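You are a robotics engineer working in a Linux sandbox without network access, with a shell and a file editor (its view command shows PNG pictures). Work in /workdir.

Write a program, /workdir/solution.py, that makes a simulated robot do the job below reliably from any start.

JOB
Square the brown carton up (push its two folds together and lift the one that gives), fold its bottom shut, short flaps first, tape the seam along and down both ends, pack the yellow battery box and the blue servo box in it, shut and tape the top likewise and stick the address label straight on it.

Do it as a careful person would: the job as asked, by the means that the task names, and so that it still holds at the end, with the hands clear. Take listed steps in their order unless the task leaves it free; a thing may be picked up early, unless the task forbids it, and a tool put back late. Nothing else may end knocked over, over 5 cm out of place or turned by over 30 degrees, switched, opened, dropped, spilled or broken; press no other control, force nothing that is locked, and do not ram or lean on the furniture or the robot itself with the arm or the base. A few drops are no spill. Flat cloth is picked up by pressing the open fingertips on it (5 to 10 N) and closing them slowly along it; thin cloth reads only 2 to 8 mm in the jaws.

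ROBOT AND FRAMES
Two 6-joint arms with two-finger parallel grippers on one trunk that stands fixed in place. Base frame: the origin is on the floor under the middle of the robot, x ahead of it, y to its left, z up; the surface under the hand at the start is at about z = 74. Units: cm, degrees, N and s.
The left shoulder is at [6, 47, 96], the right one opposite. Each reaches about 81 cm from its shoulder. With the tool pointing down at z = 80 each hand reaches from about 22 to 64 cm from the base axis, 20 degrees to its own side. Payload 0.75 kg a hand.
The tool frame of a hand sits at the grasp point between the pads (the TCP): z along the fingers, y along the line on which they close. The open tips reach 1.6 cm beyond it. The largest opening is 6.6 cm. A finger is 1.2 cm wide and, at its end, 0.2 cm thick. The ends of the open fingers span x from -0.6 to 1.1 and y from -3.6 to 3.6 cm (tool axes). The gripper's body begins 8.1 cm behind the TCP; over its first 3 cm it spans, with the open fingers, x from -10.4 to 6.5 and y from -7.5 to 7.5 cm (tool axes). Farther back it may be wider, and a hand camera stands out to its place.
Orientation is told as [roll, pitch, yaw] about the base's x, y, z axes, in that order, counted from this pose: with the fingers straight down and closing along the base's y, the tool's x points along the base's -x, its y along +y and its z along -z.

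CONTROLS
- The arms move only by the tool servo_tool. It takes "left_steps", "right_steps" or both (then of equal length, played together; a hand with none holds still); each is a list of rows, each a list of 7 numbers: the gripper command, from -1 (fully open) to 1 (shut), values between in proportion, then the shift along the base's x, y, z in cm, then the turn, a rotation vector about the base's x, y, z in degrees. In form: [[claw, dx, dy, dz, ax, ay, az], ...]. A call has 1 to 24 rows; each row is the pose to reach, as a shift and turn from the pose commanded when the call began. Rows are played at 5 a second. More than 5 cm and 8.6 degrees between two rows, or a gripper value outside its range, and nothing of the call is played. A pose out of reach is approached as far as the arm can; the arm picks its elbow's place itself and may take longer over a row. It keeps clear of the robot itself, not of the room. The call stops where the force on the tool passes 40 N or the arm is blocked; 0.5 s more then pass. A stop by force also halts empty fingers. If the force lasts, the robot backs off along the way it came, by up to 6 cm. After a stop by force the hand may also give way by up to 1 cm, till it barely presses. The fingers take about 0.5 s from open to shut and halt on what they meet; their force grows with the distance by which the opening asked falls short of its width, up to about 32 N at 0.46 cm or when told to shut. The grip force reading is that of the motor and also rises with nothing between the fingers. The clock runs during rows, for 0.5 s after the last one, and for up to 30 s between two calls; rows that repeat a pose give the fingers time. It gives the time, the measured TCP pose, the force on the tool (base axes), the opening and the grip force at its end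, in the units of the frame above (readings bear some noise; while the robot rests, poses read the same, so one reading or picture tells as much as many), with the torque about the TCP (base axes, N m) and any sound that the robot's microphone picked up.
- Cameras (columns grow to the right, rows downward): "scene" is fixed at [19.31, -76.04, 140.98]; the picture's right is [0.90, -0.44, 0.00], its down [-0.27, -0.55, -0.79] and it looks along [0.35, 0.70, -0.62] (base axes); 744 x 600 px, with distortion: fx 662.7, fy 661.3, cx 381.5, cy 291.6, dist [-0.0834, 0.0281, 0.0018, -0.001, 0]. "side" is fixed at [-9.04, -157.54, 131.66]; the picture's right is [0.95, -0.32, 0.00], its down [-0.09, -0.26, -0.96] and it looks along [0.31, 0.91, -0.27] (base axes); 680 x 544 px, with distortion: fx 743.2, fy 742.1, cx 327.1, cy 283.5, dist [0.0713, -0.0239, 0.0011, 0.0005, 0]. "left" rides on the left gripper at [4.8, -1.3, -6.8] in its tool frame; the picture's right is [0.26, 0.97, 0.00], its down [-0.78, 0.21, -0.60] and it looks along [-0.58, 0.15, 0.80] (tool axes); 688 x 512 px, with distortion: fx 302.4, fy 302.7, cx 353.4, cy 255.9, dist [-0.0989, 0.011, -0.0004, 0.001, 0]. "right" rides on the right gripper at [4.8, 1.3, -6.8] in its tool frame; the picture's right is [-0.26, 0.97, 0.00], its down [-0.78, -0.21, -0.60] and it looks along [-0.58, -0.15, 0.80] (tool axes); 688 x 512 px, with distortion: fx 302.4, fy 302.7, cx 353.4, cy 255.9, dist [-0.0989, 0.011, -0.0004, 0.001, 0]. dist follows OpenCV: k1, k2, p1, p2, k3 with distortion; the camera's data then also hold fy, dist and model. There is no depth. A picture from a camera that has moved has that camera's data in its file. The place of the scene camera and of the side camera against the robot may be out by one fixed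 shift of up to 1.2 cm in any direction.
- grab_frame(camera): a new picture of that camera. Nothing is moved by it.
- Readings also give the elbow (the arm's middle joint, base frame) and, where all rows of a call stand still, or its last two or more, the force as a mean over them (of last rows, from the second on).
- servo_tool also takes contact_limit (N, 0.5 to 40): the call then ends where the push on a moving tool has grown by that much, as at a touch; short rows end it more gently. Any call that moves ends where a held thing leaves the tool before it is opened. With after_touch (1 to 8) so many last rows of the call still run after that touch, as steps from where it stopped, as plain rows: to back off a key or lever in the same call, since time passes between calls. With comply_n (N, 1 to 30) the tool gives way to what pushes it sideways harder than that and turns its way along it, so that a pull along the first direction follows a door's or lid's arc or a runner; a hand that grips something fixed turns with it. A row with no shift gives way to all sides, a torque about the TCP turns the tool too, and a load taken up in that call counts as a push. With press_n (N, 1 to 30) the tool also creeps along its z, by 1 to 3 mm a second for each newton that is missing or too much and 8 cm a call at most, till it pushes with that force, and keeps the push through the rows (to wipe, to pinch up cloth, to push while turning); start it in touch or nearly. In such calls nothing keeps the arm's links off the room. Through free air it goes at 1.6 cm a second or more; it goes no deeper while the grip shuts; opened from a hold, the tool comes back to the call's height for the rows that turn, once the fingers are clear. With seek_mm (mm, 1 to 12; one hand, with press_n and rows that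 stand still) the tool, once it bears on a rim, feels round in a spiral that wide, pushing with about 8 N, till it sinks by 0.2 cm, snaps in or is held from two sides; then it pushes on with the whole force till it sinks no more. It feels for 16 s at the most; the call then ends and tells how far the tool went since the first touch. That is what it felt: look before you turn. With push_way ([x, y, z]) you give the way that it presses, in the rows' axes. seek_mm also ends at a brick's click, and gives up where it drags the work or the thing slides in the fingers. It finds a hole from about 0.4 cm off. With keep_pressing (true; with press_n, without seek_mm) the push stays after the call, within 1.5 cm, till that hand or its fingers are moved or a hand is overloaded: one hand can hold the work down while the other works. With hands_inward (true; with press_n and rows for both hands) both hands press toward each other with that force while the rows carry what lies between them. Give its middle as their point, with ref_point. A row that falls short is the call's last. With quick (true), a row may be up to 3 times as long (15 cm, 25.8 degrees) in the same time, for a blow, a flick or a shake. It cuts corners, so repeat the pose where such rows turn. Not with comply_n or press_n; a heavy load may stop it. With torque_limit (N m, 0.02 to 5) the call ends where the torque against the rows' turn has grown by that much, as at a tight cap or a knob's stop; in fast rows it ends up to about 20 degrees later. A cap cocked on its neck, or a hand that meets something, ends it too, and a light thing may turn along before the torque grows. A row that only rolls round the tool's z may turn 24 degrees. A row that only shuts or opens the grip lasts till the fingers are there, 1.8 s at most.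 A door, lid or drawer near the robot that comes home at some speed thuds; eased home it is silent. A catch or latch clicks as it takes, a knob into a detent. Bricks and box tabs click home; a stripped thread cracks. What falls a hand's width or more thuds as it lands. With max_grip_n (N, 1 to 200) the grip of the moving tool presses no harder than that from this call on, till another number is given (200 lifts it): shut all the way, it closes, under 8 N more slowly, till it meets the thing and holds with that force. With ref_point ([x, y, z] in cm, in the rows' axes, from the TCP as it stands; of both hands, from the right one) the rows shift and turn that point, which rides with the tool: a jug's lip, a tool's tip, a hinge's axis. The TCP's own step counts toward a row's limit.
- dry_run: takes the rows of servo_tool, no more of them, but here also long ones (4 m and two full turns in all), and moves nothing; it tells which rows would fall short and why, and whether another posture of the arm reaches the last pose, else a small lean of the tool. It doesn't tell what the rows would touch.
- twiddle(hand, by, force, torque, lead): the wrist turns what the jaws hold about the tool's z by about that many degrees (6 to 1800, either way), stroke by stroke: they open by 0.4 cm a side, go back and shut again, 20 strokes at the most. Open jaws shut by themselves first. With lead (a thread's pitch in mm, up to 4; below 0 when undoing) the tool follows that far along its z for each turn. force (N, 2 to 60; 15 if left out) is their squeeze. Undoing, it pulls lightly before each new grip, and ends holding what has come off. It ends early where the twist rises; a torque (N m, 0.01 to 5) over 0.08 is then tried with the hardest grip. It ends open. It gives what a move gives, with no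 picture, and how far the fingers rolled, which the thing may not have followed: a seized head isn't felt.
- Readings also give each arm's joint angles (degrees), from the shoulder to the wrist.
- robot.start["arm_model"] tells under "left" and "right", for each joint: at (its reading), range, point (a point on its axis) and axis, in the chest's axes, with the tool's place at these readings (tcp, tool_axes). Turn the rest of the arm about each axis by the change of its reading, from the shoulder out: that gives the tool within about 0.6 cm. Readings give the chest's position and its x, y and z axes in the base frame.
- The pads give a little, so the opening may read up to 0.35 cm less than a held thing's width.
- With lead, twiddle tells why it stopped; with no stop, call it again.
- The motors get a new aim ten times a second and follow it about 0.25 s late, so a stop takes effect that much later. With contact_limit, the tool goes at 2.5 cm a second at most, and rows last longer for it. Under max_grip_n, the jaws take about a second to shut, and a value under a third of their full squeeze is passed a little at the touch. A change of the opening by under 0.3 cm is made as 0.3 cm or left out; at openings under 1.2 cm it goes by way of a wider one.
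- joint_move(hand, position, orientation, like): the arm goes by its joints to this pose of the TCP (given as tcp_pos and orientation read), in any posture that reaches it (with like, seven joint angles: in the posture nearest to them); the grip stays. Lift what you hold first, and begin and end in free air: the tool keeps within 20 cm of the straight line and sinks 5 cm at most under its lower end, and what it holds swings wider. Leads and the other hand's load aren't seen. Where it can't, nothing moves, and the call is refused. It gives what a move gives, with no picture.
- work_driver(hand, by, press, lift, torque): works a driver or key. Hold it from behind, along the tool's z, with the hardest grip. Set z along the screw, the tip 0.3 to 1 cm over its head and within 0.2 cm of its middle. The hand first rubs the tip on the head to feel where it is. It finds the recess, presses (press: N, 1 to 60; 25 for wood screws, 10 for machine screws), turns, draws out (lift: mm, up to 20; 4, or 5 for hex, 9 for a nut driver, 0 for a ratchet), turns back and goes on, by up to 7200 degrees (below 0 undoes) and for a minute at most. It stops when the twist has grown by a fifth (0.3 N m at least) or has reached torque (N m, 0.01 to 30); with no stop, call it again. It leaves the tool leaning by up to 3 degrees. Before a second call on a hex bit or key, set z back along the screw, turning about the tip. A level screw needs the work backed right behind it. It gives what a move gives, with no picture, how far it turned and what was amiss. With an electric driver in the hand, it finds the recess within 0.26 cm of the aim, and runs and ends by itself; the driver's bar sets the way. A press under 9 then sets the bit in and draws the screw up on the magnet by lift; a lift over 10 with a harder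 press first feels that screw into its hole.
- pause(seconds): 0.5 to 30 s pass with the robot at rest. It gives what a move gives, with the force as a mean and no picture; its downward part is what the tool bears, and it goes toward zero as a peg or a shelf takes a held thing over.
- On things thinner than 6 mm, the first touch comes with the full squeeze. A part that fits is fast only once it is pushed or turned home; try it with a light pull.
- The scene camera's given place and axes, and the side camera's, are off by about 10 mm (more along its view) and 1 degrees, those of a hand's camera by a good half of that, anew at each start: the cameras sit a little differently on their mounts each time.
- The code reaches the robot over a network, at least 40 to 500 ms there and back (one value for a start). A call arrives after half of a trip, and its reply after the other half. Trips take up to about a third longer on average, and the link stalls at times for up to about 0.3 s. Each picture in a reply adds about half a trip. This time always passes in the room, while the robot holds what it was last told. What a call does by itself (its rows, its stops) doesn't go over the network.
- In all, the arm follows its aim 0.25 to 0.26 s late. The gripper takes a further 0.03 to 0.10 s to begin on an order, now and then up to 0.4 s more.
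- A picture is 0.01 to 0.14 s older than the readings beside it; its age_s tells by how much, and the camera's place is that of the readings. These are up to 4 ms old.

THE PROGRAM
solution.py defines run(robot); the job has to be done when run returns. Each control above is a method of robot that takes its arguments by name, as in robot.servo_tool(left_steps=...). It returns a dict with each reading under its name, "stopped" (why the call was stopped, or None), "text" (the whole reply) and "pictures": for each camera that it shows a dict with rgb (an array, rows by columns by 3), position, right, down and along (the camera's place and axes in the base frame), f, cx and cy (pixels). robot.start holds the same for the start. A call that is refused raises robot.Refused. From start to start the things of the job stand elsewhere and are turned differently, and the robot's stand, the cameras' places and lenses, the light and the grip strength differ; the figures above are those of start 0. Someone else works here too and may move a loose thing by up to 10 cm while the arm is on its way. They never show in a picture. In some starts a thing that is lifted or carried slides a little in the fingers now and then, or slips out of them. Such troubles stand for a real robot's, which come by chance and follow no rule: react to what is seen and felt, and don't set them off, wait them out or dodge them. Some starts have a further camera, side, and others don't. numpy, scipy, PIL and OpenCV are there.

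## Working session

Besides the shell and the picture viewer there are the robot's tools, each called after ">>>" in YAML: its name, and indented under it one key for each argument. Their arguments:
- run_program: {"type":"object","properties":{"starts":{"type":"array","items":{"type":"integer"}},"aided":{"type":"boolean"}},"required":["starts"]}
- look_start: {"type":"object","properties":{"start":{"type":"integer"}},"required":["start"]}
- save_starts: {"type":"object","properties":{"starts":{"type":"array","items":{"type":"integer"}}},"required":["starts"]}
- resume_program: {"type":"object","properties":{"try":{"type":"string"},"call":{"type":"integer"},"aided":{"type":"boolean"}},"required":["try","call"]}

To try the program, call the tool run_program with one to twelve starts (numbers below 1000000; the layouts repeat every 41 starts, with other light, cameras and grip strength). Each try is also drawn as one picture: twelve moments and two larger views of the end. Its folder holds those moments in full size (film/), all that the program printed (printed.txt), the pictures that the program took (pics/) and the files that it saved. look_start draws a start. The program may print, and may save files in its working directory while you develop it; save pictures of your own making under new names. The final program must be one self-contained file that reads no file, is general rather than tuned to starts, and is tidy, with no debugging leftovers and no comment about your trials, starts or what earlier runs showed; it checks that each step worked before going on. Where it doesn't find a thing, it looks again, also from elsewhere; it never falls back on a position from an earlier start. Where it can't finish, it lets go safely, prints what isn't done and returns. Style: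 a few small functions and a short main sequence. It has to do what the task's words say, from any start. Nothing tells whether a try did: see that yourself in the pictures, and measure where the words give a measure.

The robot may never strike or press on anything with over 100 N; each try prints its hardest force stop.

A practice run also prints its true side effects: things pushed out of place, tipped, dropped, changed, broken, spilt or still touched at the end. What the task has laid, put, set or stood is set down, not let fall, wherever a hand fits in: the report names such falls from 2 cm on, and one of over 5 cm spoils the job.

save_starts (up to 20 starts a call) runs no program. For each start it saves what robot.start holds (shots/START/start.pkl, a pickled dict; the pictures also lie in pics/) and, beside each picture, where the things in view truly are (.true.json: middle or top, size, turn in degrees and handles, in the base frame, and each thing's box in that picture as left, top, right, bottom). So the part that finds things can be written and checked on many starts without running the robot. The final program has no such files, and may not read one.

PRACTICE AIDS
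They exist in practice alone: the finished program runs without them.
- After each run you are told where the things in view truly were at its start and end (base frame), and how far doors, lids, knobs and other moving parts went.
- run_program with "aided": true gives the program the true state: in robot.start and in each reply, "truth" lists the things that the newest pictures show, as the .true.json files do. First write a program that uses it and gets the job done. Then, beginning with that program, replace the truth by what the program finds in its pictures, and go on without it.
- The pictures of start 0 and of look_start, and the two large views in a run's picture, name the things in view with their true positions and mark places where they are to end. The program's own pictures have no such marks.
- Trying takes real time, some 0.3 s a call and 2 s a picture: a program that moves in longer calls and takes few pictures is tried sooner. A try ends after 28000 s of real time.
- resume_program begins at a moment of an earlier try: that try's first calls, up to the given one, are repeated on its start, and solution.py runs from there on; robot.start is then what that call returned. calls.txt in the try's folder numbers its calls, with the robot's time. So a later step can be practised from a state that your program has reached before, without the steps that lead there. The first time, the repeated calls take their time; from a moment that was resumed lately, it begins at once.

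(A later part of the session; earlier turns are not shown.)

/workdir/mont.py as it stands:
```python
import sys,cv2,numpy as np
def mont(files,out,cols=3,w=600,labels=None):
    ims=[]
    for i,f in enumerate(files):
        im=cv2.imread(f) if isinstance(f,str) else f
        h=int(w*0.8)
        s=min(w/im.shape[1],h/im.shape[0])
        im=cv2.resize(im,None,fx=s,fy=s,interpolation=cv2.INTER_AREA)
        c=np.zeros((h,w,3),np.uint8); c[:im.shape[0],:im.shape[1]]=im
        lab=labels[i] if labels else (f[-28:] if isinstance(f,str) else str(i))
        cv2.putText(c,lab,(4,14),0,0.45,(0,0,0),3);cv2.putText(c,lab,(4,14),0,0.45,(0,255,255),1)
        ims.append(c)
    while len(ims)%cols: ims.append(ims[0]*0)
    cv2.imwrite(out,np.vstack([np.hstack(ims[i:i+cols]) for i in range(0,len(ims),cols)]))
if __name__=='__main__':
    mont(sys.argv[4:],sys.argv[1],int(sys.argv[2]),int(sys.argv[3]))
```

>>> run_program:
  starts: [231,236,244,245,249,250,251,252]
  aided: true

```text
start 231: the program ran to its end; ended at 2459 s after 990 calls; force stops 0; side effects: none; picture: runs/128_start231/film.png
truly, at the start (base frame, cm): brown carton middle [48.0, -3.5, 74.2], turned -90.0 degrees; yellow battery box middle [38.7, 19.8, 75.7], turned -167.0 degrees; brown carton inside top [44.0, -3.5, 81.3], turned -90.0 degrees; blue servo box middle [39.2, 11.7, 75.4], turned -23.0 degrees; address label middle [63.0, 18.0, 81.5], turned -90.0 degrees; brown carton back bottom flap middle [39.9, -17.5, 75.1], turned to 0.0 degrees (shut 90.0, open 0.0); brown carton front bottom flap middle [39.9, -3.5, 74.2], turned to 0.0 degrees (shut 90.0, open 0.0); brown carton right bottom flap middle [40.3, -20.5, 74.4], turned to -0.0 degrees (shut 90.0,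 open 0.0); brown carton left bottom flap middle [40.3, -0.5, 74.8], turned to 0.0 degrees (shut 90.0, open 0.0); brown carton back wall middle [48.0, -17.5, 75.1], turned to 178.0 degrees (shut 90.0, open 0.0); brown carton right wall middle [48.0, -20.5, 74.4], turned to 2.0 degrees (shut 90.0, open 0.0); brown carton left wall middle [48.0, -0.5, 74.8], turned to 2.0 degrees (shut 90.0, open 0.0); brown carton back top flap middle [56.1, -17.5, 75.1], turned to 0.0 degrees (shut 90.0, open 0.0); brown carton right top flap middle [55.7, -20.5, 74.4], turned to -0.0 degrees (shut 90.0, open 0.0); brown carton front top flap middle [56.1, -3.5, 74.2], turned to 0.0 degrees (shut 90.0, open 0.0); brown carton left top flap middle [55.7, -0.5, 74.8], turned to 0.0 degrees (shut 90.0, open 0.0)
truly, at the end (base frame, cm): brown carton middle [34.6, -19.9, 78.7], turned 161.0 degrees; address label middle [35.7, -15.4, 83.5], turned -111.0 degrees; red tape gun middle [52.2, -39.3, 76.9], turned 0.0 degrees
truly, parts that move: brown carton back bottom flap turns from 90 (shut) to 0 (open) degrees: 0 at the start, -52.8 to 90.7 on the way, 90 at the end; brown carton front bottom flap turns from 90 (shut) to 0 (open) degrees: 0 at the start, -1.6 to 90.8 on the way, 90 at the end; brown carton right bottom flap turns from 90 (shut) to 0 (open) degrees: -0 at the start, -1.5 to 171.4 on the way, 94.2 at the end; brown carton left bottom flap turns from 90 (shut) to 0 (open) degrees: 0 at the start, 0 to 170.7 on the way, 92.1 at the end; brown carton back wall turns from 90 (shut) to 0 (open) degrees: 178 at the start, 45 to 178 on the way, 92.8 at the end; brown carton right wall turns from 90 (shut) to 0 (open) degrees: 2 at the start, 2 to 135 on the way, 87.2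 at the end; brown carton left wall turns from 90 (shut) to 0 (open) degrees: 2 at the start, 2 to 135 on the way, 87.2 at the end; brown carton back top flap turns from 90 (shut) to 0 (open) degrees: 0 at the start, -3.6 to 90.5 on the way, 90.4 at the end

start 236: the program ran to its end; ended at 2117 s after 884 calls; force stops 0; side effects: none; picture: runs/128_start236/film.png
truly, at the start (base frame, cm): brown carton middle [49.6, -2.7, 74.2], turned -90.0 degrees; yellow battery box middle [35.5, 8.8, 75.7], turned -176.0 degrees; brown carton inside top [45.6, -2.7, 81.3], turned -90.0 degrees; blue servo box middle [35.3, 18.0, 75.4], turned 156.0 degrees; address label middle [55.7, 16.6, 81.5], turned -77.0 degrees; label feeder middle [58.3, 17.2, 77.7], turned -77.0 degrees; brown carton left bottom flap middle [41.8, 0.4, 74.8], turned to 0.0 degrees (shut 90.0, open 0.0); brown carton left wall middle [49.6, 0.3, 74.8], turned to 2.0 degrees (shut 90.0, open 0.0); brown carton front bottom flap middle [41.4, -2.6, 74.2], turned to 0.0 degrees (shut 90.0, open 0.0); brown carton left top flap middle [57.3, 0.3, 74.8], turned to 0.0 degrees (shut 90.0, open 0.0); brown carton back bottom flap middle [41.4, -16.6, 75.1], turned to 0.0 degrees (shut 90.0, open 0.0); brown carton front top flap middle [57.7, -2.7, 74.2], turned to 0.0 degrees (shut 90.0, open 0.0); brown carton right bottom flap middle [41.7, -19.7, 74.4], turned to -0.0 degrees (shut 90.0, open 0.0); brown carton back wall middle [49.5, -16.7, 75.1], turned to 178.0 degrees (shut 90.0, open 0.0); brown carton right wall middle [49.5, -19.7, 74.4], turned to 2.0 degrees (shut 90.0, open 0.0)
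truly, at the end (base frame, cm): brown carton middle [34.7, -18.7, 78.7], turned 160.0 degrees; yellow battery box middle [37.0, -11.0, 76.1], turned 70.0 degrees; brown carton inside top [37.1, -11.9, 74.8], turned 160.0 degrees; blue servo box middle [37.2, -10.2, 79.2], turned 69.0 degrees; address label middle [35.8, -14.8, 83.5], turned -110.0 degrees; red tape gun middle [47.6, -37.6, 76.9], turned -6.0 degrees
truly, parts that move: brown carton left bottom flap turns from 90 (shut) to 0 (open) degrees: 0 at the start, 0 to 172 on the way, 95.4 at the end; brown carton left wall turns from 90 (shut) to 0 (open) degrees: 2 at the start, 2 to 135 on the way, 87.2 at the end; brown carton front bottom flap turns from 90 (shut) to 0 (open) degrees: 0 at the start, -2.4 to 90.9 on the way, 90 at the end; brown carton left top flap turns from 90 (shut) to 0 (open) degrees: 0 at the start, -0.7 to 168.4 on the way, 99.8 at the end; brown carton back bottom flap turns from 90 (shut) to 0 (open) degrees: 0 at the start, -50.3 to 90.8 on the way, 90 at the end; brown carton front top flap turns from 90 (shut) to 0 (open) degrees: 0 at the start, -1.5 to 90.7 on the way, 90.6 at the end; brown carton right bottom flap turns from 90 (shut) to 0 (open) degrees: -0 at the start, -0.9 to 169.9 on the way, 90.1 at the end; brown carton back wall turns from 90 (shut) to 0 (open) degrees: 178 at the start, 45 to 178 on the way, 92.8 at the end

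start 244: the program ran to its end; ended at 2102 s after 849 calls; force stops 0; side effects: none; picture: runs/128_start244/film.png
truly, at the start (base frame, cm): brown carton middle [41.2, -11.2, 74.2], turned -80.0 degrees; yellow battery box middle [44.4, 9.5, 75.7], turned -98.0 degrees; brown carton inside top [37.3, -11.9, 81.3], turned -80.0 degrees; blue servo box middle [31.1, 9.0, 75.4], turned -82.0 degrees; address label middle [57.7, 5.7, 81.5], turned -87.0 degrees; brown carton back bottom flap middle [35.5, -26.4, 75.1], turned to 0.0 degrees (shut 90.0, open 0.0); brown carton back wall middle [43.5, -25.0, 75.1], turned to 178.0 degrees (shut 90.0, open 0.0); brown carton front bottom flap middle [33.2, -12.6, 74.2], turned to 0.0 degrees (shut 90.0, open 0.0); brown carton right bottom flap middle [36.4, -29.3, 74.4], turned to -0.0 degrees (shut 90.0, open 0.0); brown carton left bottom flap middle [33.1, -9.6, 74.8], turned to 0.0 degrees (shut 90.0, open 0.0); brown carton right wall middle [44.0, -28.0, 74.4], turned to 2.0 degrees (shut 90.0, open 0.0); brown carton left wall middle [40.7, -8.3, 74.8], turned to 2.0 degrees (shut 90.0, open 0.0); brown carton back top flap middle [51.5, -23.7, 75.1], turned to 0.0 degrees (shut 90.0, open 0.0); brown carton right top flap middle [51.7, -26.7, 74.4], turned to -0.0 degrees (shut 90.0, open 0.0); brown carton front top flap middle [49.2, -9.9, 74.2], turned to 0.0 degrees (shut 90.0, open 0.0); brown carton left top flap middle [48.3, -7.0, 74.8], turned to 0.0 degrees (shut 90.0, open 0.0)
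truly, at the end (base frame, cm): brown carton middle [34.3, -19.1, 78.7], turned 159.0 degrees; yellow battery box middle [36.7, -11.6, 76.1], turned -110.0 degrees; brown carton inside top [36.9, -12.4, 74.8], turned 159.0 degrees; blue servo box middle [37.0, -10.7, 79.2], turned -111.0 degrees; address label middle [35.2, -15.0, 83.5], turned -111.0 degrees; red tape gun middle [48.7, -46.2, 76.9], turned 5.0 degrees
truly, parts that move: brown carton back bottom flap turns from 90 (shut) to 0 (open) degrees: 0 at the start, -51.1 to 90.7 on the way, 90 at the end; brown carton back wall turns from 90 (shut) to 0 (open) degrees: 178 at the start, 45 to 178 on the way, 92.8 at the end; brown carton front bottom flap turns from 90 (shut) to 0 (open) degrees: 0 at the start, 0 to 90.8 on the way, 90 at the end; brown carton right bottom flap turns from 90 (shut) to 0 (open) degrees: -0 at the start, -0.4 to 169.4 on the way, 90.7 at the end; brown carton left bottom flap turns from 90 (shut) to 0 (open) degrees: 0 at the start, 0 to 168.9 on the way, 98.9 at the end; brown carton right wall turns from 90 (shut) to 0 (open) degrees: 2 at the start, 2 to 135 on the way, 87.2 at the end; brown carton left wall turns from 90 (shut) to 0 (open) degrees: 2 at the start, 2 to 135 on the way, 87.2 at the end; brown carton back top flap turns from 90 (shut) to 0 (open) degrees: 0 at the start, -0.8 to 90.4 on the way, 90.3 at the end

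start 245: the program ran to its end; ended at 2153 s after 865 calls; force stops 0; side effects: none; picture: runs/128_start245/film.png
truly, at the start (base frame, cm): brown carton middle [45.1, -5.6, 74.2], turned -70.0 degrees; yellow battery box middle [41.1, 15.9, 75.7], turned 77.0 degrees; brown carton inside top [41.4, -7.0, 81.3], turned -70.0 degrees; blue servo box middle [32.8, 15.5, 75.4], turned 80.0 degrees; address label middle [53.3, 16.2, 81.5], turned -86.0 degrees; brown carton left bottom flap middle [36.8, -5.5, 74.8], turned to 0.0 degrees (shut 90.0, open 0.0); brown carton front bottom flap middle [37.5, -8.4, 74.2], turned to 0.0 degrees (shut 90.0, open 0.0); brown carton back bottom flap middle [42.3, -21.6, 75.1], turned to 0.0 degrees (shut 90.0, open 0.0); brown carton left wall middle [44.1, -2.8, 74.8], turned to 2.0 degrees (shut 90.0, open 0.0); brown carton right bottom flap middle [43.7, -24.2, 74.4], turned to -0.0 degrees (shut 90.0, open 0.0); brown carton back wall middle [50.0, -18.7, 75.1], turned to 178.0 degrees (shut 90.0, open 0.0); brown carton right wall middle [51.0, -21.6, 74.4], turned to 2.0 degrees (shut 90.0, open 0.0); brown carton left top flap middle [51.4, -0.1, 74.8], turned to 0.0 degrees (shut 90.0, open 0.0); brown carton front top flap middle [52.8, -2.8, 74.2], turned to 0.0 degrees (shut 90.0, open 0.0); brown carton back top flap middle [57.6, -15.9, 75.1], turned to 0.0 degrees (shut 90.0, open 0.0); red tape gun middle [44.7, -35.9, 76.9], turned -6.0 degrees
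truly, at the end (base frame, cm): brown carton middle [35.0, -18.9, 78.7], turned 160.0 degrees; yellow battery box middle [37.3, -11.4, 76.1], turned 70.0 degrees; brown carton inside top [37.4, -12.1, 74.8], turned 160.0 degrees; blue servo box middle [37.7, -10.5, 79.2], turned 70.0 degrees; address label middle [35.7, -14.7, 83.5], turned -111.0 degrees; red tape gun middle [44.6, -36.1, 76.9], turned -8.0 degrees
truly, parts that move: brown carton left bottom flap turns from 90 (shut) to 0 (open) degrees: 0 at the start, 0 to 172 on the way, 96.3 at the end; brown carton front bottom flap turns from 90 (shut) to 0 (open) degrees: 0 at the start, -0.2 to 90.9 on the way, 90 at the end; brown carton back bottom flap turns from 90 (shut) to 0 (open) degrees: 0 at the start, -49.6 to 90.7 on the way, 90 at the end; brown carton left wall turns from 90 (shut) to 0 (open) degrees: 2 at the start, 2 to 135 on the way, 87.3 at the end; brown carton right bottom flap turns from 90 (shut) to 0 (open) degrees: -0 at the start, -0.1 to 170.2 on the way, 93.9 at the end; brown carton back wall turns from 90 (shut) to 0 (open) degrees: 178 at the start, 45 to 178 on the way, 92.7 at the end; brown carton right wall turns from 90 (shut) to 0 (open) degrees: 2 at the start, 2 to 135 on the way, 87.3 at the end; brown carton left top flap turns from 90 (shut) to 0 (open) degrees: 0 at the start, 0 to 169.1 on the way, 92.8 at the end

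start 249: the program ran to its end; ended at 2189 s after 907 calls; force stops 0; side effects: none; picture: runs/128_start249/film.png
truly, at the start (base frame, cm): brown carton middle [42.7, -8.4, 74.2], turned -84.0 degrees; yellow battery box middle [39.6, 16.1, 75.7], turned 85.0 degrees; brown carton inside top [38.7, -8.9, 81.3], turned -84.0 degrees; blue servo box middle [29.7, 15.1, 75.4], turned 36.0 degrees; address label middle [56.8, 14.2, 81.5], turned -89.0 degrees; brown carton left bottom flap middle [34.6, -6.3, 74.8], turned to 0.0 degrees (shut 90.0, open 0.0); brown carton front bottom flap middle [34.6, -9.3, 74.2], turned to 0.0 degrees (shut 90.0, open 0.0); brown carton left wall middle [42.3, -5.4, 74.8], turned to 2.0 degrees (shut 90.0, open 0.0); brown carton back bottom flap middle [36.2, -23.2, 75.1], turned to 0.0 degrees (shut 90.0, open 0.0); brown carton back wall middle [44.2, -22.3, 75.1], turned to 178.0 degrees (shut 90.0, open 0.0); brown carton right bottom flap middle [36.9, -26.2, 74.4], turned to -0.0 degrees (shut 90.0, open 0.0); brown carton left top flap middle [50.0, -4.6, 74.8], turned to 0.0 degrees (shut 90.0, open 0.0); brown carton front top flap middle [50.8, -7.5, 74.2], turned to 0.0 degrees (shut 90.0, open 0.0); brown carton right wall middle [44.6, -25.3, 74.4], turned to 2.0 degrees (shut 90.0, open 0.0); brown carton back top flap middle [52.3, -21.4, 75.1], turned to 0.0 degrees (shut 90.0, open 0.0); label feeder middle [59.4, 14.3, 77.7], turned -89.0 degrees
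truly, at the end (base frame, cm): brown carton middle [33.2, -18.8, 78.7], turned 159.0 degrees; yellow battery box middle [35.8, -11.8, 76.1], turned 70.0 degrees; brown carton inside top [35.8, -12.1, 74.8], turned 159.0 degrees; blue servo box middle [36.1, -10.3, 79.2], turned -110.0 degrees; address label middle [34.1, -14.8, 83.5], turned -112.0 degrees; red tape gun middle [42.5, -42.2, 76.9], turned -5.0 degrees
truly, parts that move: brown carton left bottom flap turns from 90 (shut) to 0 (open) degrees: 0 at the start, 0 to 171.9 on the way, 92.1 at the end; brown carton front bottom flap turns from 90 (shut) to 0 (open) degrees: 0 at the start, -1.8 to 90.9 on the way, 90 at the end; brown carton left wall turns from 90 (shut) to 0 (open) degrees: 2 at the start, 2 to 135 on the way, 87.3 at the end; brown carton back bottom flap turns from 90 (shut) to 0 (open) degrees: 0 at the start, -50.9 to 90.6 on the way, 90 at the end; brown carton back wall turns from 90 (shut) to 0 (open) degrees: 178 at the start, 45 to 178 on the way, 92.7 at the end; brown carton right bottom flap turns from 90 (shut) to 0 (open) degrees: -0 at the start, -3 to 172 on the way, 96.4 at the end; brown carton left top flap turns from 90 (shut) to 0 (open) degrees: 0 at the start, -0.9 to 168.7 on the way, 97.7 at the end; brown carton front top flap turns from 90 (shut) to 0 (open) degrees: 0 at the start, -0.9 to 90.6 on the way, 90.4 at the end

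start 250: the program ran to its end; ended at 2220 s after 910 calls; force stops 0; side effects: none; picture: runs/128_start250/film.png
truly, at the start (base frame, cm): brown carton middle [43.7, -8.9, 74.2], turned -113.0 degrees; yellow battery box middle [39.3, 13.7, 75.7], turned -6.0 degrees; brown carton inside top [40.1, -7.3, 81.3], turned -113.0 degrees; blue servo box middle [28.8, 7.0, 75.4], turned -92.0 degrees; address label middle [53.8, 13.1, 81.5], turned -98.0 degrees; brown carton left bottom flap middle [37.8, -3.0, 74.8], turned to 0.0 degrees (shut 90.0, open 0.0); brown carton back bottom flap middle [30.7, -18.5, 75.1], turned to 0.0 degrees (shut 90.0, open 0.0); brown carton front bottom flap middle [36.2, -5.6, 74.2], turned to 0.0 degrees (shut 90.0, open 0.0); label feeder middle [56.4, 12.8, 77.7], turned -98.0 degrees; brown carton right bottom flap middle [29.8, -21.4, 74.4], turned to -0.0 degrees (shut 90.0, open 0.0); brown carton left wall middle [44.9, -6.1, 74.8], turned to 2.0 degrees (shut 90.0, open 0.0); brown carton back wall middle [38.1, -21.7, 75.1], turned to 178.0 degrees (shut 90.0, open 0.0); brown carton right wall middle [36.9, -24.5, 74.4], turned to 2.0 degrees (shut 90.0, open 0.0); brown carton left top flap middle [52.0, -9.2, 74.8], turned to 0.0 degrees (shut 90.0, open 0.0); brown carton back top flap middle [45.6, -24.9, 75.1], turned to 0.0 degrees (shut 90.0, open 0.0); brown carton right top flap middle [44.0, -27.5, 74.4], turned to -0.0 degrees (shut 90.0, open 0.0)
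truly, at the end (base frame, cm): brown carton middle [33.5, -19.7, 78.7], turned 161.0 degrees; yellow battery box middle [35.3, -12.5, 76.1], turned -110.0 degrees; brown carton inside top [35.8, -12.9, 74.8], turned 161.0 degrees; blue servo box middle [35.7, -11.2, 79.2], turned -109.0 degrees; address label middle [34.3, -15.4, 83.5], turned -109.0 degrees; red tape gun middle [40.5, -42.3, 76.9], turned 9.0 degrees
truly, parts that move: brown carton left bottom flap turns from 90 (shut) to 0 (open) degrees: 0 at the start, -0.5 to 172 on the way, 94 at the end; brown carton back bottom flap turns from 90 (shut) to 0 (open) degrees: 0 at the start, -51.9 to 90.6 on the way, 90 at the end; brown carton front bottom flap turns from 90 (shut) to 0 (open) degrees: 0 at the start, -1.8 to 90.8 on the way, 90 at the end; brown carton right bottom flap turns from 90 (shut) to 0 (open) degrees: -0 at the start, -2.4 to 170.7 on the way, 93.7 at the end; brown carton left wall turns from 90 (shut) to 0 (open) degrees: 2 at the start, 2 to 135 on the way, 87.2 at the end; brown carton back wall turns from 90 (shut) to 0 (open) degrees: 178 at the start, 45 to 178 on the way, 92.8 at the end; brown carton right wall turns from 90 (shut) to 0 (open) degrees: 2 at the start, 2 to 135 on the way, 87.2 at the end; brown carton left top flap turns from 90 (shut) to 0 (open) degrees: 0 at the start, -0.9 to 170.9 on the way, 97 at the end

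start 251: the program ran to its end; ended at 2340 s after 958 calls; force stops 0; side effects: none; picture: runs/128_start251/film.png
truly, at the start (base frame, cm): brown carton middle [43.1, -21.9, 74.2], turned -83.0 degrees; yellow battery box middle [45.2, 4.0, 75.7], turned -53.0 degrees; brown carton inside top [39.1, -22.4, 81.3], turned -83.0 degrees; blue servo box middle [34.4, -5.9, 75.4], turned 165.0 degrees; address label middle [54.9, -0.8, 81.5], turned -88.0 degrees; brown carton back bottom flap middle [36.7, -36.8, 75.1], turned to 0.0 degrees (shut 90.0, open 0.0); brown carton back wall middle [44.8, -35.8, 75.1], turned to 178.0 degrees (shut 90.0, open 0.0); brown carton front bottom flap middle [35.0, -22.9, 74.2], turned to 0.0 degrees (shut 90.0, open 0.0); brown carton right bottom flap middle [37.5, -39.8, 74.4], turned to -0.0 degrees (shut 90.0, open 0.0); brown carton left bottom flap middle [35.0, -19.9, 74.8], turned to 0.0 degrees (shut 90.0, open 0.0); brown carton right wall middle [45.1, -38.8, 74.4], turned to 2.0 degrees (shut 90.0, open 0.0); brown carton left wall middle [42.7, -19.0, 74.8], turned to 2.0 degrees (shut 90.0, open 0.0); brown carton back top flap middle [52.8, -34.8, 75.1], turned to 0.0 degrees (shut 90.0, open 0.0); brown carton front top flap middle [51.1, -21.0, 74.2], turned to 0.0 degrees (shut 90.0, open 0.0); brown carton left top flap middle [50.4, -18.0, 74.8], turned to 0.0 degrees (shut 90.0, open 0.0); red tape gun middle [48.1, -51.9, 76.9], turned -3.0 degrees
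truly, at the end (base frame, cm): brown carton middle [33.3, -20.3, 78.7], turned 161.0 degrees; yellow battery box middle [35.6, -12.9, 76.1], turned -109.0 degrees; brown carton inside top [35.7, -13.5, 74.8], turned 161.0 degrees; blue servo box middle [35.8, -11.7, 79.2], turned -110.0 degrees; address label middle [34.6, -14.9, 83.5], turned -110.0 degrees; red tape gun middle [48.0, -52.4, 76.9], turned -5.0 degrees; brown carton front top flap middle [34.5, -16.9, 83.3], turned to 90.4 degrees (shut 90.0, open 0.0)
truly, parts that move: brown carton back bottom flap turns from 90 (shut) to 0 (open) degrees: 0 at the start, -51.9 to 90.6 on the way, 90 at the end; brown carton back wall turns from 90 (shut) to 0 (open) degrees: 178 at the start, 45 to 178 on the way, 92.6 at the end; brown carton front bottom flap turns from 90 (shut) to 0 (open) degrees: 0 at the start, -2.1 to 90.9 on the way, 90 at the end; brown carton right bottom flap turns from 90 (shut) to 0 (open) degrees: -0 at the start, -0.2 to 169.7 on the way, 95.8 at the end; brown carton left bottom flap turns from 90 (shut) to 0 (open) degrees: 0 at the start, 0 to 170.3 on the way, 90.3 at the end; brown carton right wall turns from 90 (shut) to 0 (open) degrees: 2 at the start, 2 to 135 on the way, 87.4 at the end; brown carton left wall turns from 90 (shut) to 0 (open) degrees: 2 at the start, 2 to 135 on the way, 87.4 at the end; brown carton back top flap turns from 90 (shut) to 0 (open) degrees: 0 at the start, -3.3 to 90.4 on the way, 90.3 at the end

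start 252: the program ran to its end; ended at 2272 s after 914 calls; force stops 0; side effects: none; picture: runs/128_start252/film.png
truly, at the start (base frame, cm): brown carton middle [46.0, -5.1, 74.2], turned -105.0 degrees; yellow battery box middle [43.5, 16.2, 75.7], turned -68.0 degrees; brown carton inside top [42.2, -4.1, 81.3], turned -105.0 degrees; blue servo box middle [33.5, 17.5, 75.4], turned 0.0 degrees; address label middle [53.2, 17.7, 81.5], turned -88.0 degrees; brown carton back bottom flap middle [34.5, -16.5, 75.1], turned to 0.0 degrees (shut 90.0, open 0.0); brown carton front bottom flap middle [38.2, -3.0, 74.2], turned to 0.0 degrees (shut 90.0, open 0.0); brown carton left bottom flap middle [39.3, -0.2, 74.8], turned to 0.0 degrees (shut 90.0, open 0.0); brown carton right bottom flap middle [34.0, -19.5, 74.4], turned to -0.0 degrees (shut 90.0, open 0.0); brown carton back wall middle [42.3, -18.6, 75.1], turned to 178.0 degrees (shut 90.0, open 0.0); brown carton left wall middle [46.8, -2.2, 74.8], turned to 2.0 degrees (shut 90.0, open 0.0); brown carton right wall middle [41.5, -21.6, 74.4], turned to 2.0 degrees (shut 90.0, open 0.0); brown carton back top flap middle [50.2, -20.8, 75.1], turned to 0.0 degrees (shut 90.0, open 0.0); brown carton front top flap middle [53.8, -7.3, 74.2], turned to 0.0 degrees (shut 90.0, open 0.0); brown carton left top flap middle [54.3, -4.3, 74.8], turned to 0.0 degrees (shut 90.0, open 0.0); brown carton right top flap middle [49.0, -23.6, 74.4], turned to -0.0 degrees (shut 90.0, open 0.0)
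truly, at the end (base frame, cm): brown carton middle [34.5, -19.0, 78.7], turned 158.0 degrees; yellow battery box middle [37.2, -11.6, 76.1], turned -112.0 degrees; brown carton inside top [37.2, -12.4, 74.8], turned 158.0 degrees; blue servo box middle [37.3, -10.6, 79.2], turned -112.0 degrees; address label middle [35.8, -15.2, 83.5], turned -113.0 degrees; red tape gun middle [47.5, -38.0, 76.9], turned 4.0 degrees
truly, parts that move: brown carton back bottom flap turns from 90 (shut) to 0 (open) degrees: 0 at the start, -47.4 to 90.5 on the way, 90 at the end; brown carton front bottom flap turns from 90 (shut) to 0 (open) degrees: 0 at the start, -1.9 to 90.7 on the way, 90 at the end; brown carton left bottom flap turns from 90 (shut) to 0 (open) degrees: 0 at the start, 0 to 172 on the way, 95.2 at the end; brown carton right bottom flap turns from 90 (shut) to 0 (open) degrees: -0 at the start, -1.2 to 169 on the way, 90.2 at the end; brown carton back wall turns from 90 (shut) to 0 (open) degrees: 178 at the start, 45 to 178 on the way, 92.7 at the end; brown carton left wall turns from 90 (shut) to 0 (open) degrees: 2 at the start, 2 to 135 on the way, 87.3 at the end; brown carton right wall turns from 90 (shut) to 0 (open) degrees: 2 at the start, 2 to 135 on the way, 87.3 at the end; brown carton back top flap turns from 90 (shut) to 0 (open) degrees: 0 at the start, -2.4 to 90.4 on the way, 90.3 at the end
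```

```bash
cd /workdir; python3 s.py 128; grep -hE "stuck" runs/128_*/log.txt | cut -c1-100; for d in runs/128_*; do echo $d; grep -E "FAILED|MOVED|BUG|GAVE|   tape " $d/log.txt | sed 's/tape \[.*\] \[/tape [/' | cut -c1-170; done
```

```text
### 128_start231 END
  s2 the blue box is not in the fingers <- park_boxes park_box pick_box [92]
  s2 MOVED? blue [ 39.41  12.4  158.53] [ 43.82  12.6  157.66]
  s12 the label is not in the fingers <- stick_label lay_label see_label_hang [872]
   drags 1 prises 1 pushes 1 creases 4 snaps 2 standing 0.79 seat 1.03 confirm 0.76 hang 0.39 tape 6.5/6.5 8.0/8.0
### 128_start236 END
   drags 1 prises 1 pushes 1 creases 4 snaps 2 standing 0.80 seat 0.99 confirm 0.96 hang 1.03 tape 6.5/6.5 8.0/8.0
### 128_start244 END
   drags 1 prises 1 pushes 1 creases 4 snaps 2 standing 0.80 seat 0.99 confirm 0.77 hang 0.85 tape 6.5/6.2 8.0/8.0
### 128_start245 END
   drags 1 prises 1 pushes 1 creases 4 snaps 2 standing 0.76 seat 1.01 confirm 0.88 hang 0.94 tape 6.5/6.2 8.0/8.0
### 128_start249 END
   drags 1 prises 1 pushes 1 creases 4 snaps 3 standing 0.80 seat 0.98 confirm 0.95 hang 0.96 tape 4.5/6.7 8.0/8.0
### 128_start250 END
   drags 1 prises 1 pushes 1 creases 4 snaps 2 standing 0.76 seat 1.00 confirm 0.74 hang 0.92 tape 4.2/6.7 8.0/8.0
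### 128_start251 END
  s2 the yellow box is not in the fingers <- park_boxes park_box pick_box [150]
  s2 MOVED? yellow [32.03  0.05 59.13] [41.7  -1.93 58.78]
   drags 4 prises 1 pushes 1 creases 4 snaps 3 standing 0.77 seat 1.05 confirm 0.89 hang 0.88 tape 4.5/6.5 8.0/8.0
### 128_start252 END
   drags 1 prises 1 pushes 1 creases 4 snaps 2 standing 0.82 seat 1.00 confirm 0.98 hang 0.99 tape 6.5/6.5 8.0/8.0
   stuck [ 4.32 -3.27] 0.2 0.83 0.45 0.43 aim -2.5
   stuck [ 4.28 -3.41] -0.0 0.72 0.44 0.43 aim -2.5
   stuck [-0.21 -2.36] -1.3 1.76 0.02 0.44 aim -2.5
   stuck [-0.18 -2.34] -1.2 1.77 0.02 0.44 aim -2.5
   stuck [ 4.35 -3.41] 0.0 0.84 0.41 0.38 aim -3.0
   stuck [ 0.02 -3.02] -0.5 1.56 -0.0 0.4 aim -3.0
   stuck [ 0.01 -3.  ] -0.6 1.65 -0.01 0.41 aim -3.0
   stuck [ 0.84 -3.43] 0.5 0.63 0.54 0.51 aim -3.0
   stuck [-0.28 -2.9 ] 0.4 1.39 0.09 0.52 aim -3.0
   stuck [-0.3 -2.9] 0.5 1.42 0.09 0.52 aim -3.0
   stuck [ 4.39 -3.37] 0.0 0.85 0.65 0.63 aim -3.0
   stuck [-0.42 -2.84] -0.7 1.53 0.2 0.64 aim -3.0
   stuck [-0.4  -2.84] -0.7 1.55 0.21 0.65 aim -3.0
   stuck [ 4.35 -3.24] 0.5 0.85 0.56 0.55 aim -3.0
   stuck [-0.38 -2.92] -0.8 1.72 0.11 0.56 aim -3.0
   stuck [-0.37 -2.91] -0.9 1.7 0.13 0.57 aim -3.0
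   stuck [-0.72 -3.06] 0.0 0.66 0.54 0.46 aim -2.5
   stuck [-0.51 -2.71] -0.6 1.89 0.04 0.47 aim -2.5
   stuck [-0.45 -2.73] -0.5 1.84 0.04 0.47 aim -2.5
   stuck [ 0.94 -3.39] 0.2 0.57 0.67 0.4 aim -1.5
   stuck [-0.29 -1.45] -0.1 1.59 -0.0 0.41 aim -1.5
   stuck [-0.31 -1.49] -0.1 1.68 -0.0 0.42 aim -1.5
   stuck [ 4.31 -3.41] -0.1 0.89 0.49 0.47 aim -3.0
   stuck [-0.12 -2.96] -1.4 1.71 0.05 0.49 aim -3.0
   stuck [-0.13 -2.96] -1.6 1.7 0.05 0.5 aim -3.0
runs/128_start231
FAILED at ['1077 park_boxes', '1064 park_box', '1024 pick_box']
MOVED? blue [ 39.41  12.4  158.53] [ 43.82  12.6  157.66]
   tape [np.float64(6.5), np.float64(6.5)]
   tape [np.float64(8.0), np.float64(8.0)]
FAILED at ['2023 stick_label', '1970 lay_label', '1941 see_label_hang']
runs/128_start236
   tape [np.float64(6.5), np.float64(6.5)]
   tape [np.float64(8.0), np.float64(8.0)]
runs/128_start244
   tape [np.float64(6.5), np.float64(6.2)]
   tape [np.float64(8.0), np.float64(8.0)]
runs/128_start245
   tape [np.float64(6.5), np.float64(6.2)]
   tape [np.float64(8.0), np.float64(8.0)]
runs/128_start249
   tape [np.float64(4.5), np.float64(6.7)]
   tape [np.float64(8.0), np.float64(8.0)]
runs/128_start250
   tape [np.float64(4.2), np.float64(6.7)]
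   tape [np.float64(8.0), np.float64(8.0)]
runs/128_start251
FAILED at ['1077 park_boxes', '1064 park_box', '1024 pick_box']
MOVED? yellow [32.03  0.05 59.13] [41.7  -1.93 58.78]
   tape [np.float64(4.5), np.float64(6.5)]
   tape [np.float64(8.0), np.float64(8.0)]
runs/128_start252
   tape [np.float64(6.5), np.float64(6.5)]
   tape [np.float64(8.0), np.float64(8.0)]
```

View /workdir/runs/128_start245/film.png

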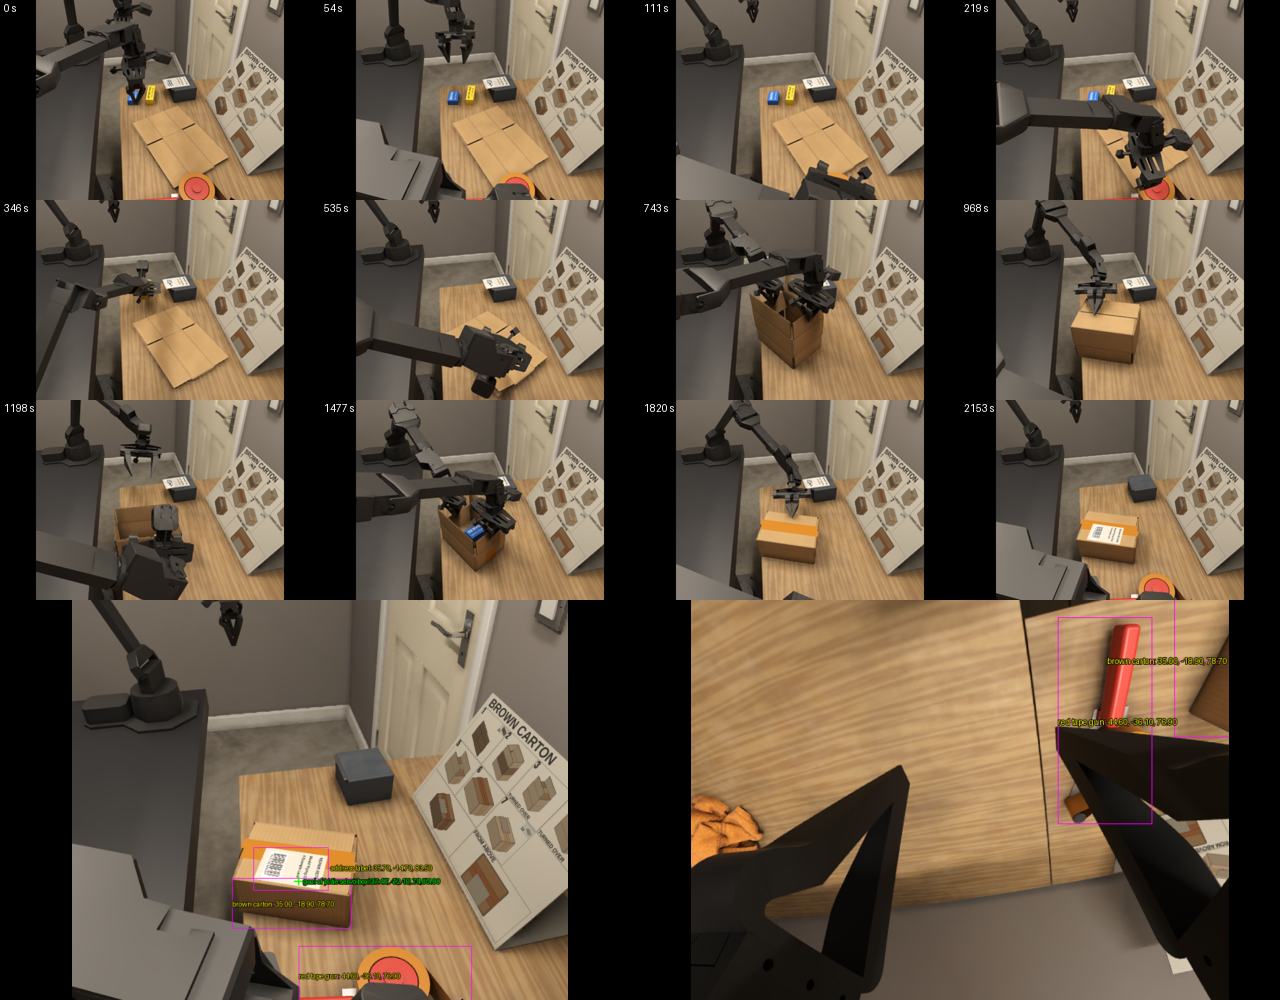

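```bash
cd /workdir; sed -n '/^== 12/,/^== 13/p' runs/128_start231/log.txt | cut -c1-200; ls runs/128_start231/*fail*; python3 mont.py v/a.png 2 600 runs/128_start231/8*fail*.png; grep -B12 -A6 "FAILED" runs/128_start251/log.txt | cut -c1-160
```

```text
== 12 sticking the label on (t=2021)
   standing [ 37.37 -12.44 -18.7   92.75  90.   100.59  90.   102.1 ] 0.83
[828] seen btf=90 ftf=90 ltf=97 rtf=98 C(35.5 -19.3 78.7) 161 t90
   stuck [ 4.32 -3.27] 0.2 0.83 0.45 0.43 aim -2.5
   fits [ 62.95  19.2  -88.85] 1.06 [1.05 1.05 1.06 1.05 1.05 1.06 1.06 1.06 1.06 1.06]
   seen label [ 62.95  19.2  -88.85] err [-0.08 -0.07] -0.2 z 81.5
   confirm [-1.36 -0.18 -0.58] 0.76
[848] shut L(9.0 36.3 7.5) lag(0.2 -0.1 0.3) F(1 -1 2) btf=90 ftf=90 ltf=97 rtf=98 C(35.5 -19.3 78.7) 161 t90
CKPT s11 call 850 time 2102.6
   standing [ 37.37 -12.53 -18.76  92.96  90.   100.59  90.   102.1 ] 0.85
[858] seen L(-2.6 32.4 20.0) lag(0.3 -0.1 0.0) F(3 -1 -3) btf=90 ftf=90 ltf=97 rtf=98 C(35.5 -19.3 78.7) 161 t90
   hang [ 3.09 -0.66  3.26 80.34] 0.39
the label is not in the fingers
FAILED at ['2023 stick_label', '1970 lay_label', '1941 see_label_hang']
[872]  L(2.2 -0.1 17.7) lag(-0.1 0.1 0.3) F(-1 1 1) btf=90 ftf=90 ltf=97 rtf=98 C(35.5 -19.3 78.7) 161 t90
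   standing [ 37.36 -12.27 -18.31  92.3   90.   100.59  90.   102.1 ] 0.8
[890] seen btf=90 ftf=90 ltf=97 rtf=98 C(35.5 -19.3 78.7) 161 t90
   stuck [ 4.28 -3.41] -0.0 0.72 0.44 0.43 aim -2.5
   fits [ 62.99  19.21 -88.81] 1.08 [1.08 1.07 0.88 1.07 1.08 1.07 1.08 0.89 1.07 1.08]
   seen label [ 62.99  19.21 -88.81] err [-0.04 -0.07] -0.1 z 81.5
   confirm [-1.04 -0.18 -0.3 ] 0.82
[909] shut L(10.0 36.4 8.3) lag(-0.2 -0.2 -0.5) F(-3 1 -0) btf=90 ftf=90 ltf=97 rtf=98 C(35.5 -19.3 78.7) 161 t90
CKPT s11 call 911 time 2260.3
   standing [ 37.38 -12.45 -18.44  92.56  90.   100.59  90.   102.1 ] 0.84
[919] seen L(-1.7 32.0 20.5) lag(0.1 0.2 -0.5) F(2 -1 -2) btf=90 ftf=90 ltf=97 rtf=98 C(35.5 -19.3 78.7) 161 t90
   hang [-0.1   1.38  0.39 17.7 ] 0.97
[939] laid L(-4.4 -2.4 11.7) lag(-0.0 -0.0 -0.1) F(1 -1 3) R(5.9 -10.6 21.6) lag(0.1 0.1 -0.2) F(5 4 1) btf=90 ftf=90 ltf=97 rtf=98 C(35.5 -19.3 78.7) 161 t90
[942] held L(-4.5 -2.4 11.3) lag(0.1 -0.0 0.2) F(1 -1 2) R(1.1 -2.5 9.4) lag(-0.2 -0.0 -0.5) F(1 -1 19) btf=90 ftf=90 ltf=97 rtf=98 C(35.4 -19.3 78.7) 161 t90
[943] out L(-7.6 -2.3 14.1) lag(-0.1 -0.0 -0.2) F(6 -10 -3) R(1.1 -2.5 9.4) lag(-0.2 -0.0 -0.5) F(-1 -2 18) btf=90 ftf=90 ltf=97 rtf=98 C(35.4 -19.3 78.7) 161 t90
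   stuck [-0.21 -2.36] -1.3 1.76 0.02 0.44 aim -2.5
[957] dab R(-0.4 -2.3 9.4) lag(0.2 -0.0 -0.3) F(-0 -2 12) btf=90 ftf=90 ltf=97 rtf=98 C(35.4 -19.3 78.7) 161 t90
[958] dab R(-2.9 -2.2 9.4) lag(0.2 -0.1 -0.3) F(-0 -1 10) btf=90 ftf=90 ltf=97 rtf=98 C(35.4 -19.3 78.7) 161 t90
[959] dab R(-4.9 -2.2 9.4) lag(-0.1 -0.0 -0.3) F(2 1 16) btf=90 ftf=90 ltf=97 rtf=98 C(35.4 -19.3 78.7) 161 t90
[960] dab R(2.2 -2.4 9.4) lag(0.1 -0.0 -0.3) F(1 1 16) btf=90 ftf=90 ltf=97 rtf=98 C(35.4 -19.3 78.7) 161 t90
[961] dab R(4.3 -2.4 9.4) lag(0.2 -0.1 -0.3) F(-0 1 18) btf=90 ftf=90 ltf=97 rtf=98 C(35.5 -19.3 78.7) 161 t90
[962] dab R(-0.3 -2.4 9.4) lag(0.1 0.1 -0.3) F(1 1 16) btf=90 ftf=90 ltf=97 rtf=98 C(35.5 -19.3 78.7) 162 t90
[963] dab R(-2.8 -2.2 9.4) lag(0.1 -0.1 -0.3) F(1 0 16) btf=90 ftf=90 ltf=97 rtf=98 C(35.5 -19.3 78.7) 162 t90
[964] dab R(-5.0 -2.2 9.4) lag(0.1 -0.1 -0.3) F(1 1 17) btf=90 ftf=90 ltf=97 rtf=98 C(35.5 -19.3 78.7) 162 t90
[965] dab R(2.1 -2.4 9.4) lag(0.2 -0.1 -0.3) F(-0 2 18) btf=90 ftf=90 ltf=97 rtf=98 C(35.5 -19.3 78.7) 162 t90
[966] dab R(4.5 -2.4 9.4) lag(0.0 -0.0 -0.3) F(-0 -0 15) btf=90 ftf=90 ltf=97 rtf=98 C(35.5 -19.3 78.7) 162 t90
   stuck [-0.18 -2.34] -1.2 1.77 0.02 0.44 aim -2.5
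CKPT s12 call 970 time 2411.5
== 13 putting the tape gun back (t=2412)
runs/128_start231/092_fail_scene.png
runs/128_start231/093_fail_side.png
runs/128_start231/094_fail_left.png
runs/128_start231/095_fail_right.png
runs/128_start231/872_fail_scene.png
runs/128_start231/873_fail_side.png
runs/128_start231/874_fail_left.png
runs/128_start231/875_fail_right.png
   fits [ 35.03  -6.12 344.84] 1.52 [1.52 1.52]
   landed right -0.14 aim -0.16 lag 0.5 F 2 6.5
   fits [ 45.94   3.62 126.56] 1.76 [1.76 0.52 1.76 0.81]
   seen yellow [ 45.94   3.62 126.56] err [ 0.09 -0.02] -0.3 z 75.7
   grasp [(np.float64(6.0), 'left', (0, -2.05), 0), (np.float64(6.3), 'left', (-15, 0.0), 0)]
   fits [ 45.92   3.47 306.72] 1.54 [1.54 1.54]
   landed left -0.02 aim -0.16 lag 0.5 F 0 5.7
   fits [32.03  0.05 59.13] 1.77 [1.77 0.53 1.77 0.59]
   seen yellow [32.03  0.05 59.13] err [0.09 0.08] -0.7 z 75.7
   grasp [(np.float64(0.0), 'right', (0, 0.0), 0), (np.float64(1.0), 'right', (0, 2.05), 0)]
   fits [32.05  0.09 59.12] 1.66 [1.66 1.66]
the yellow box is not in the fingers
FAILED at ['1077 park_boxes', '1064 park_box', '1024 pick_box']
[150]  R(-23.5 -9.3 1.4) lag(-0.0 0.2 0.5) F(3 -3 2) lw=2 C(43.7 -22.3 74.2) -83 t0
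   fits [41.7  -1.93 58.78] 1.59 [1.59 1.06 1.59 1.59]
MOVED? yellow [32.03  0.05 59.13] [41.7  -1.93 58.78]
   seen yellow [41.7  -1.93 58.78] err [0.06 0.03] -0.1 z 75.7
   grasp [(np.float64(0.0), 'right', (0, 0.0), 0), (np.float64(1.0), 'right', (0, -2.05), 0)]
   fits [41.68 -1.93 58.77] 1.63 [1.63 1.63]
```

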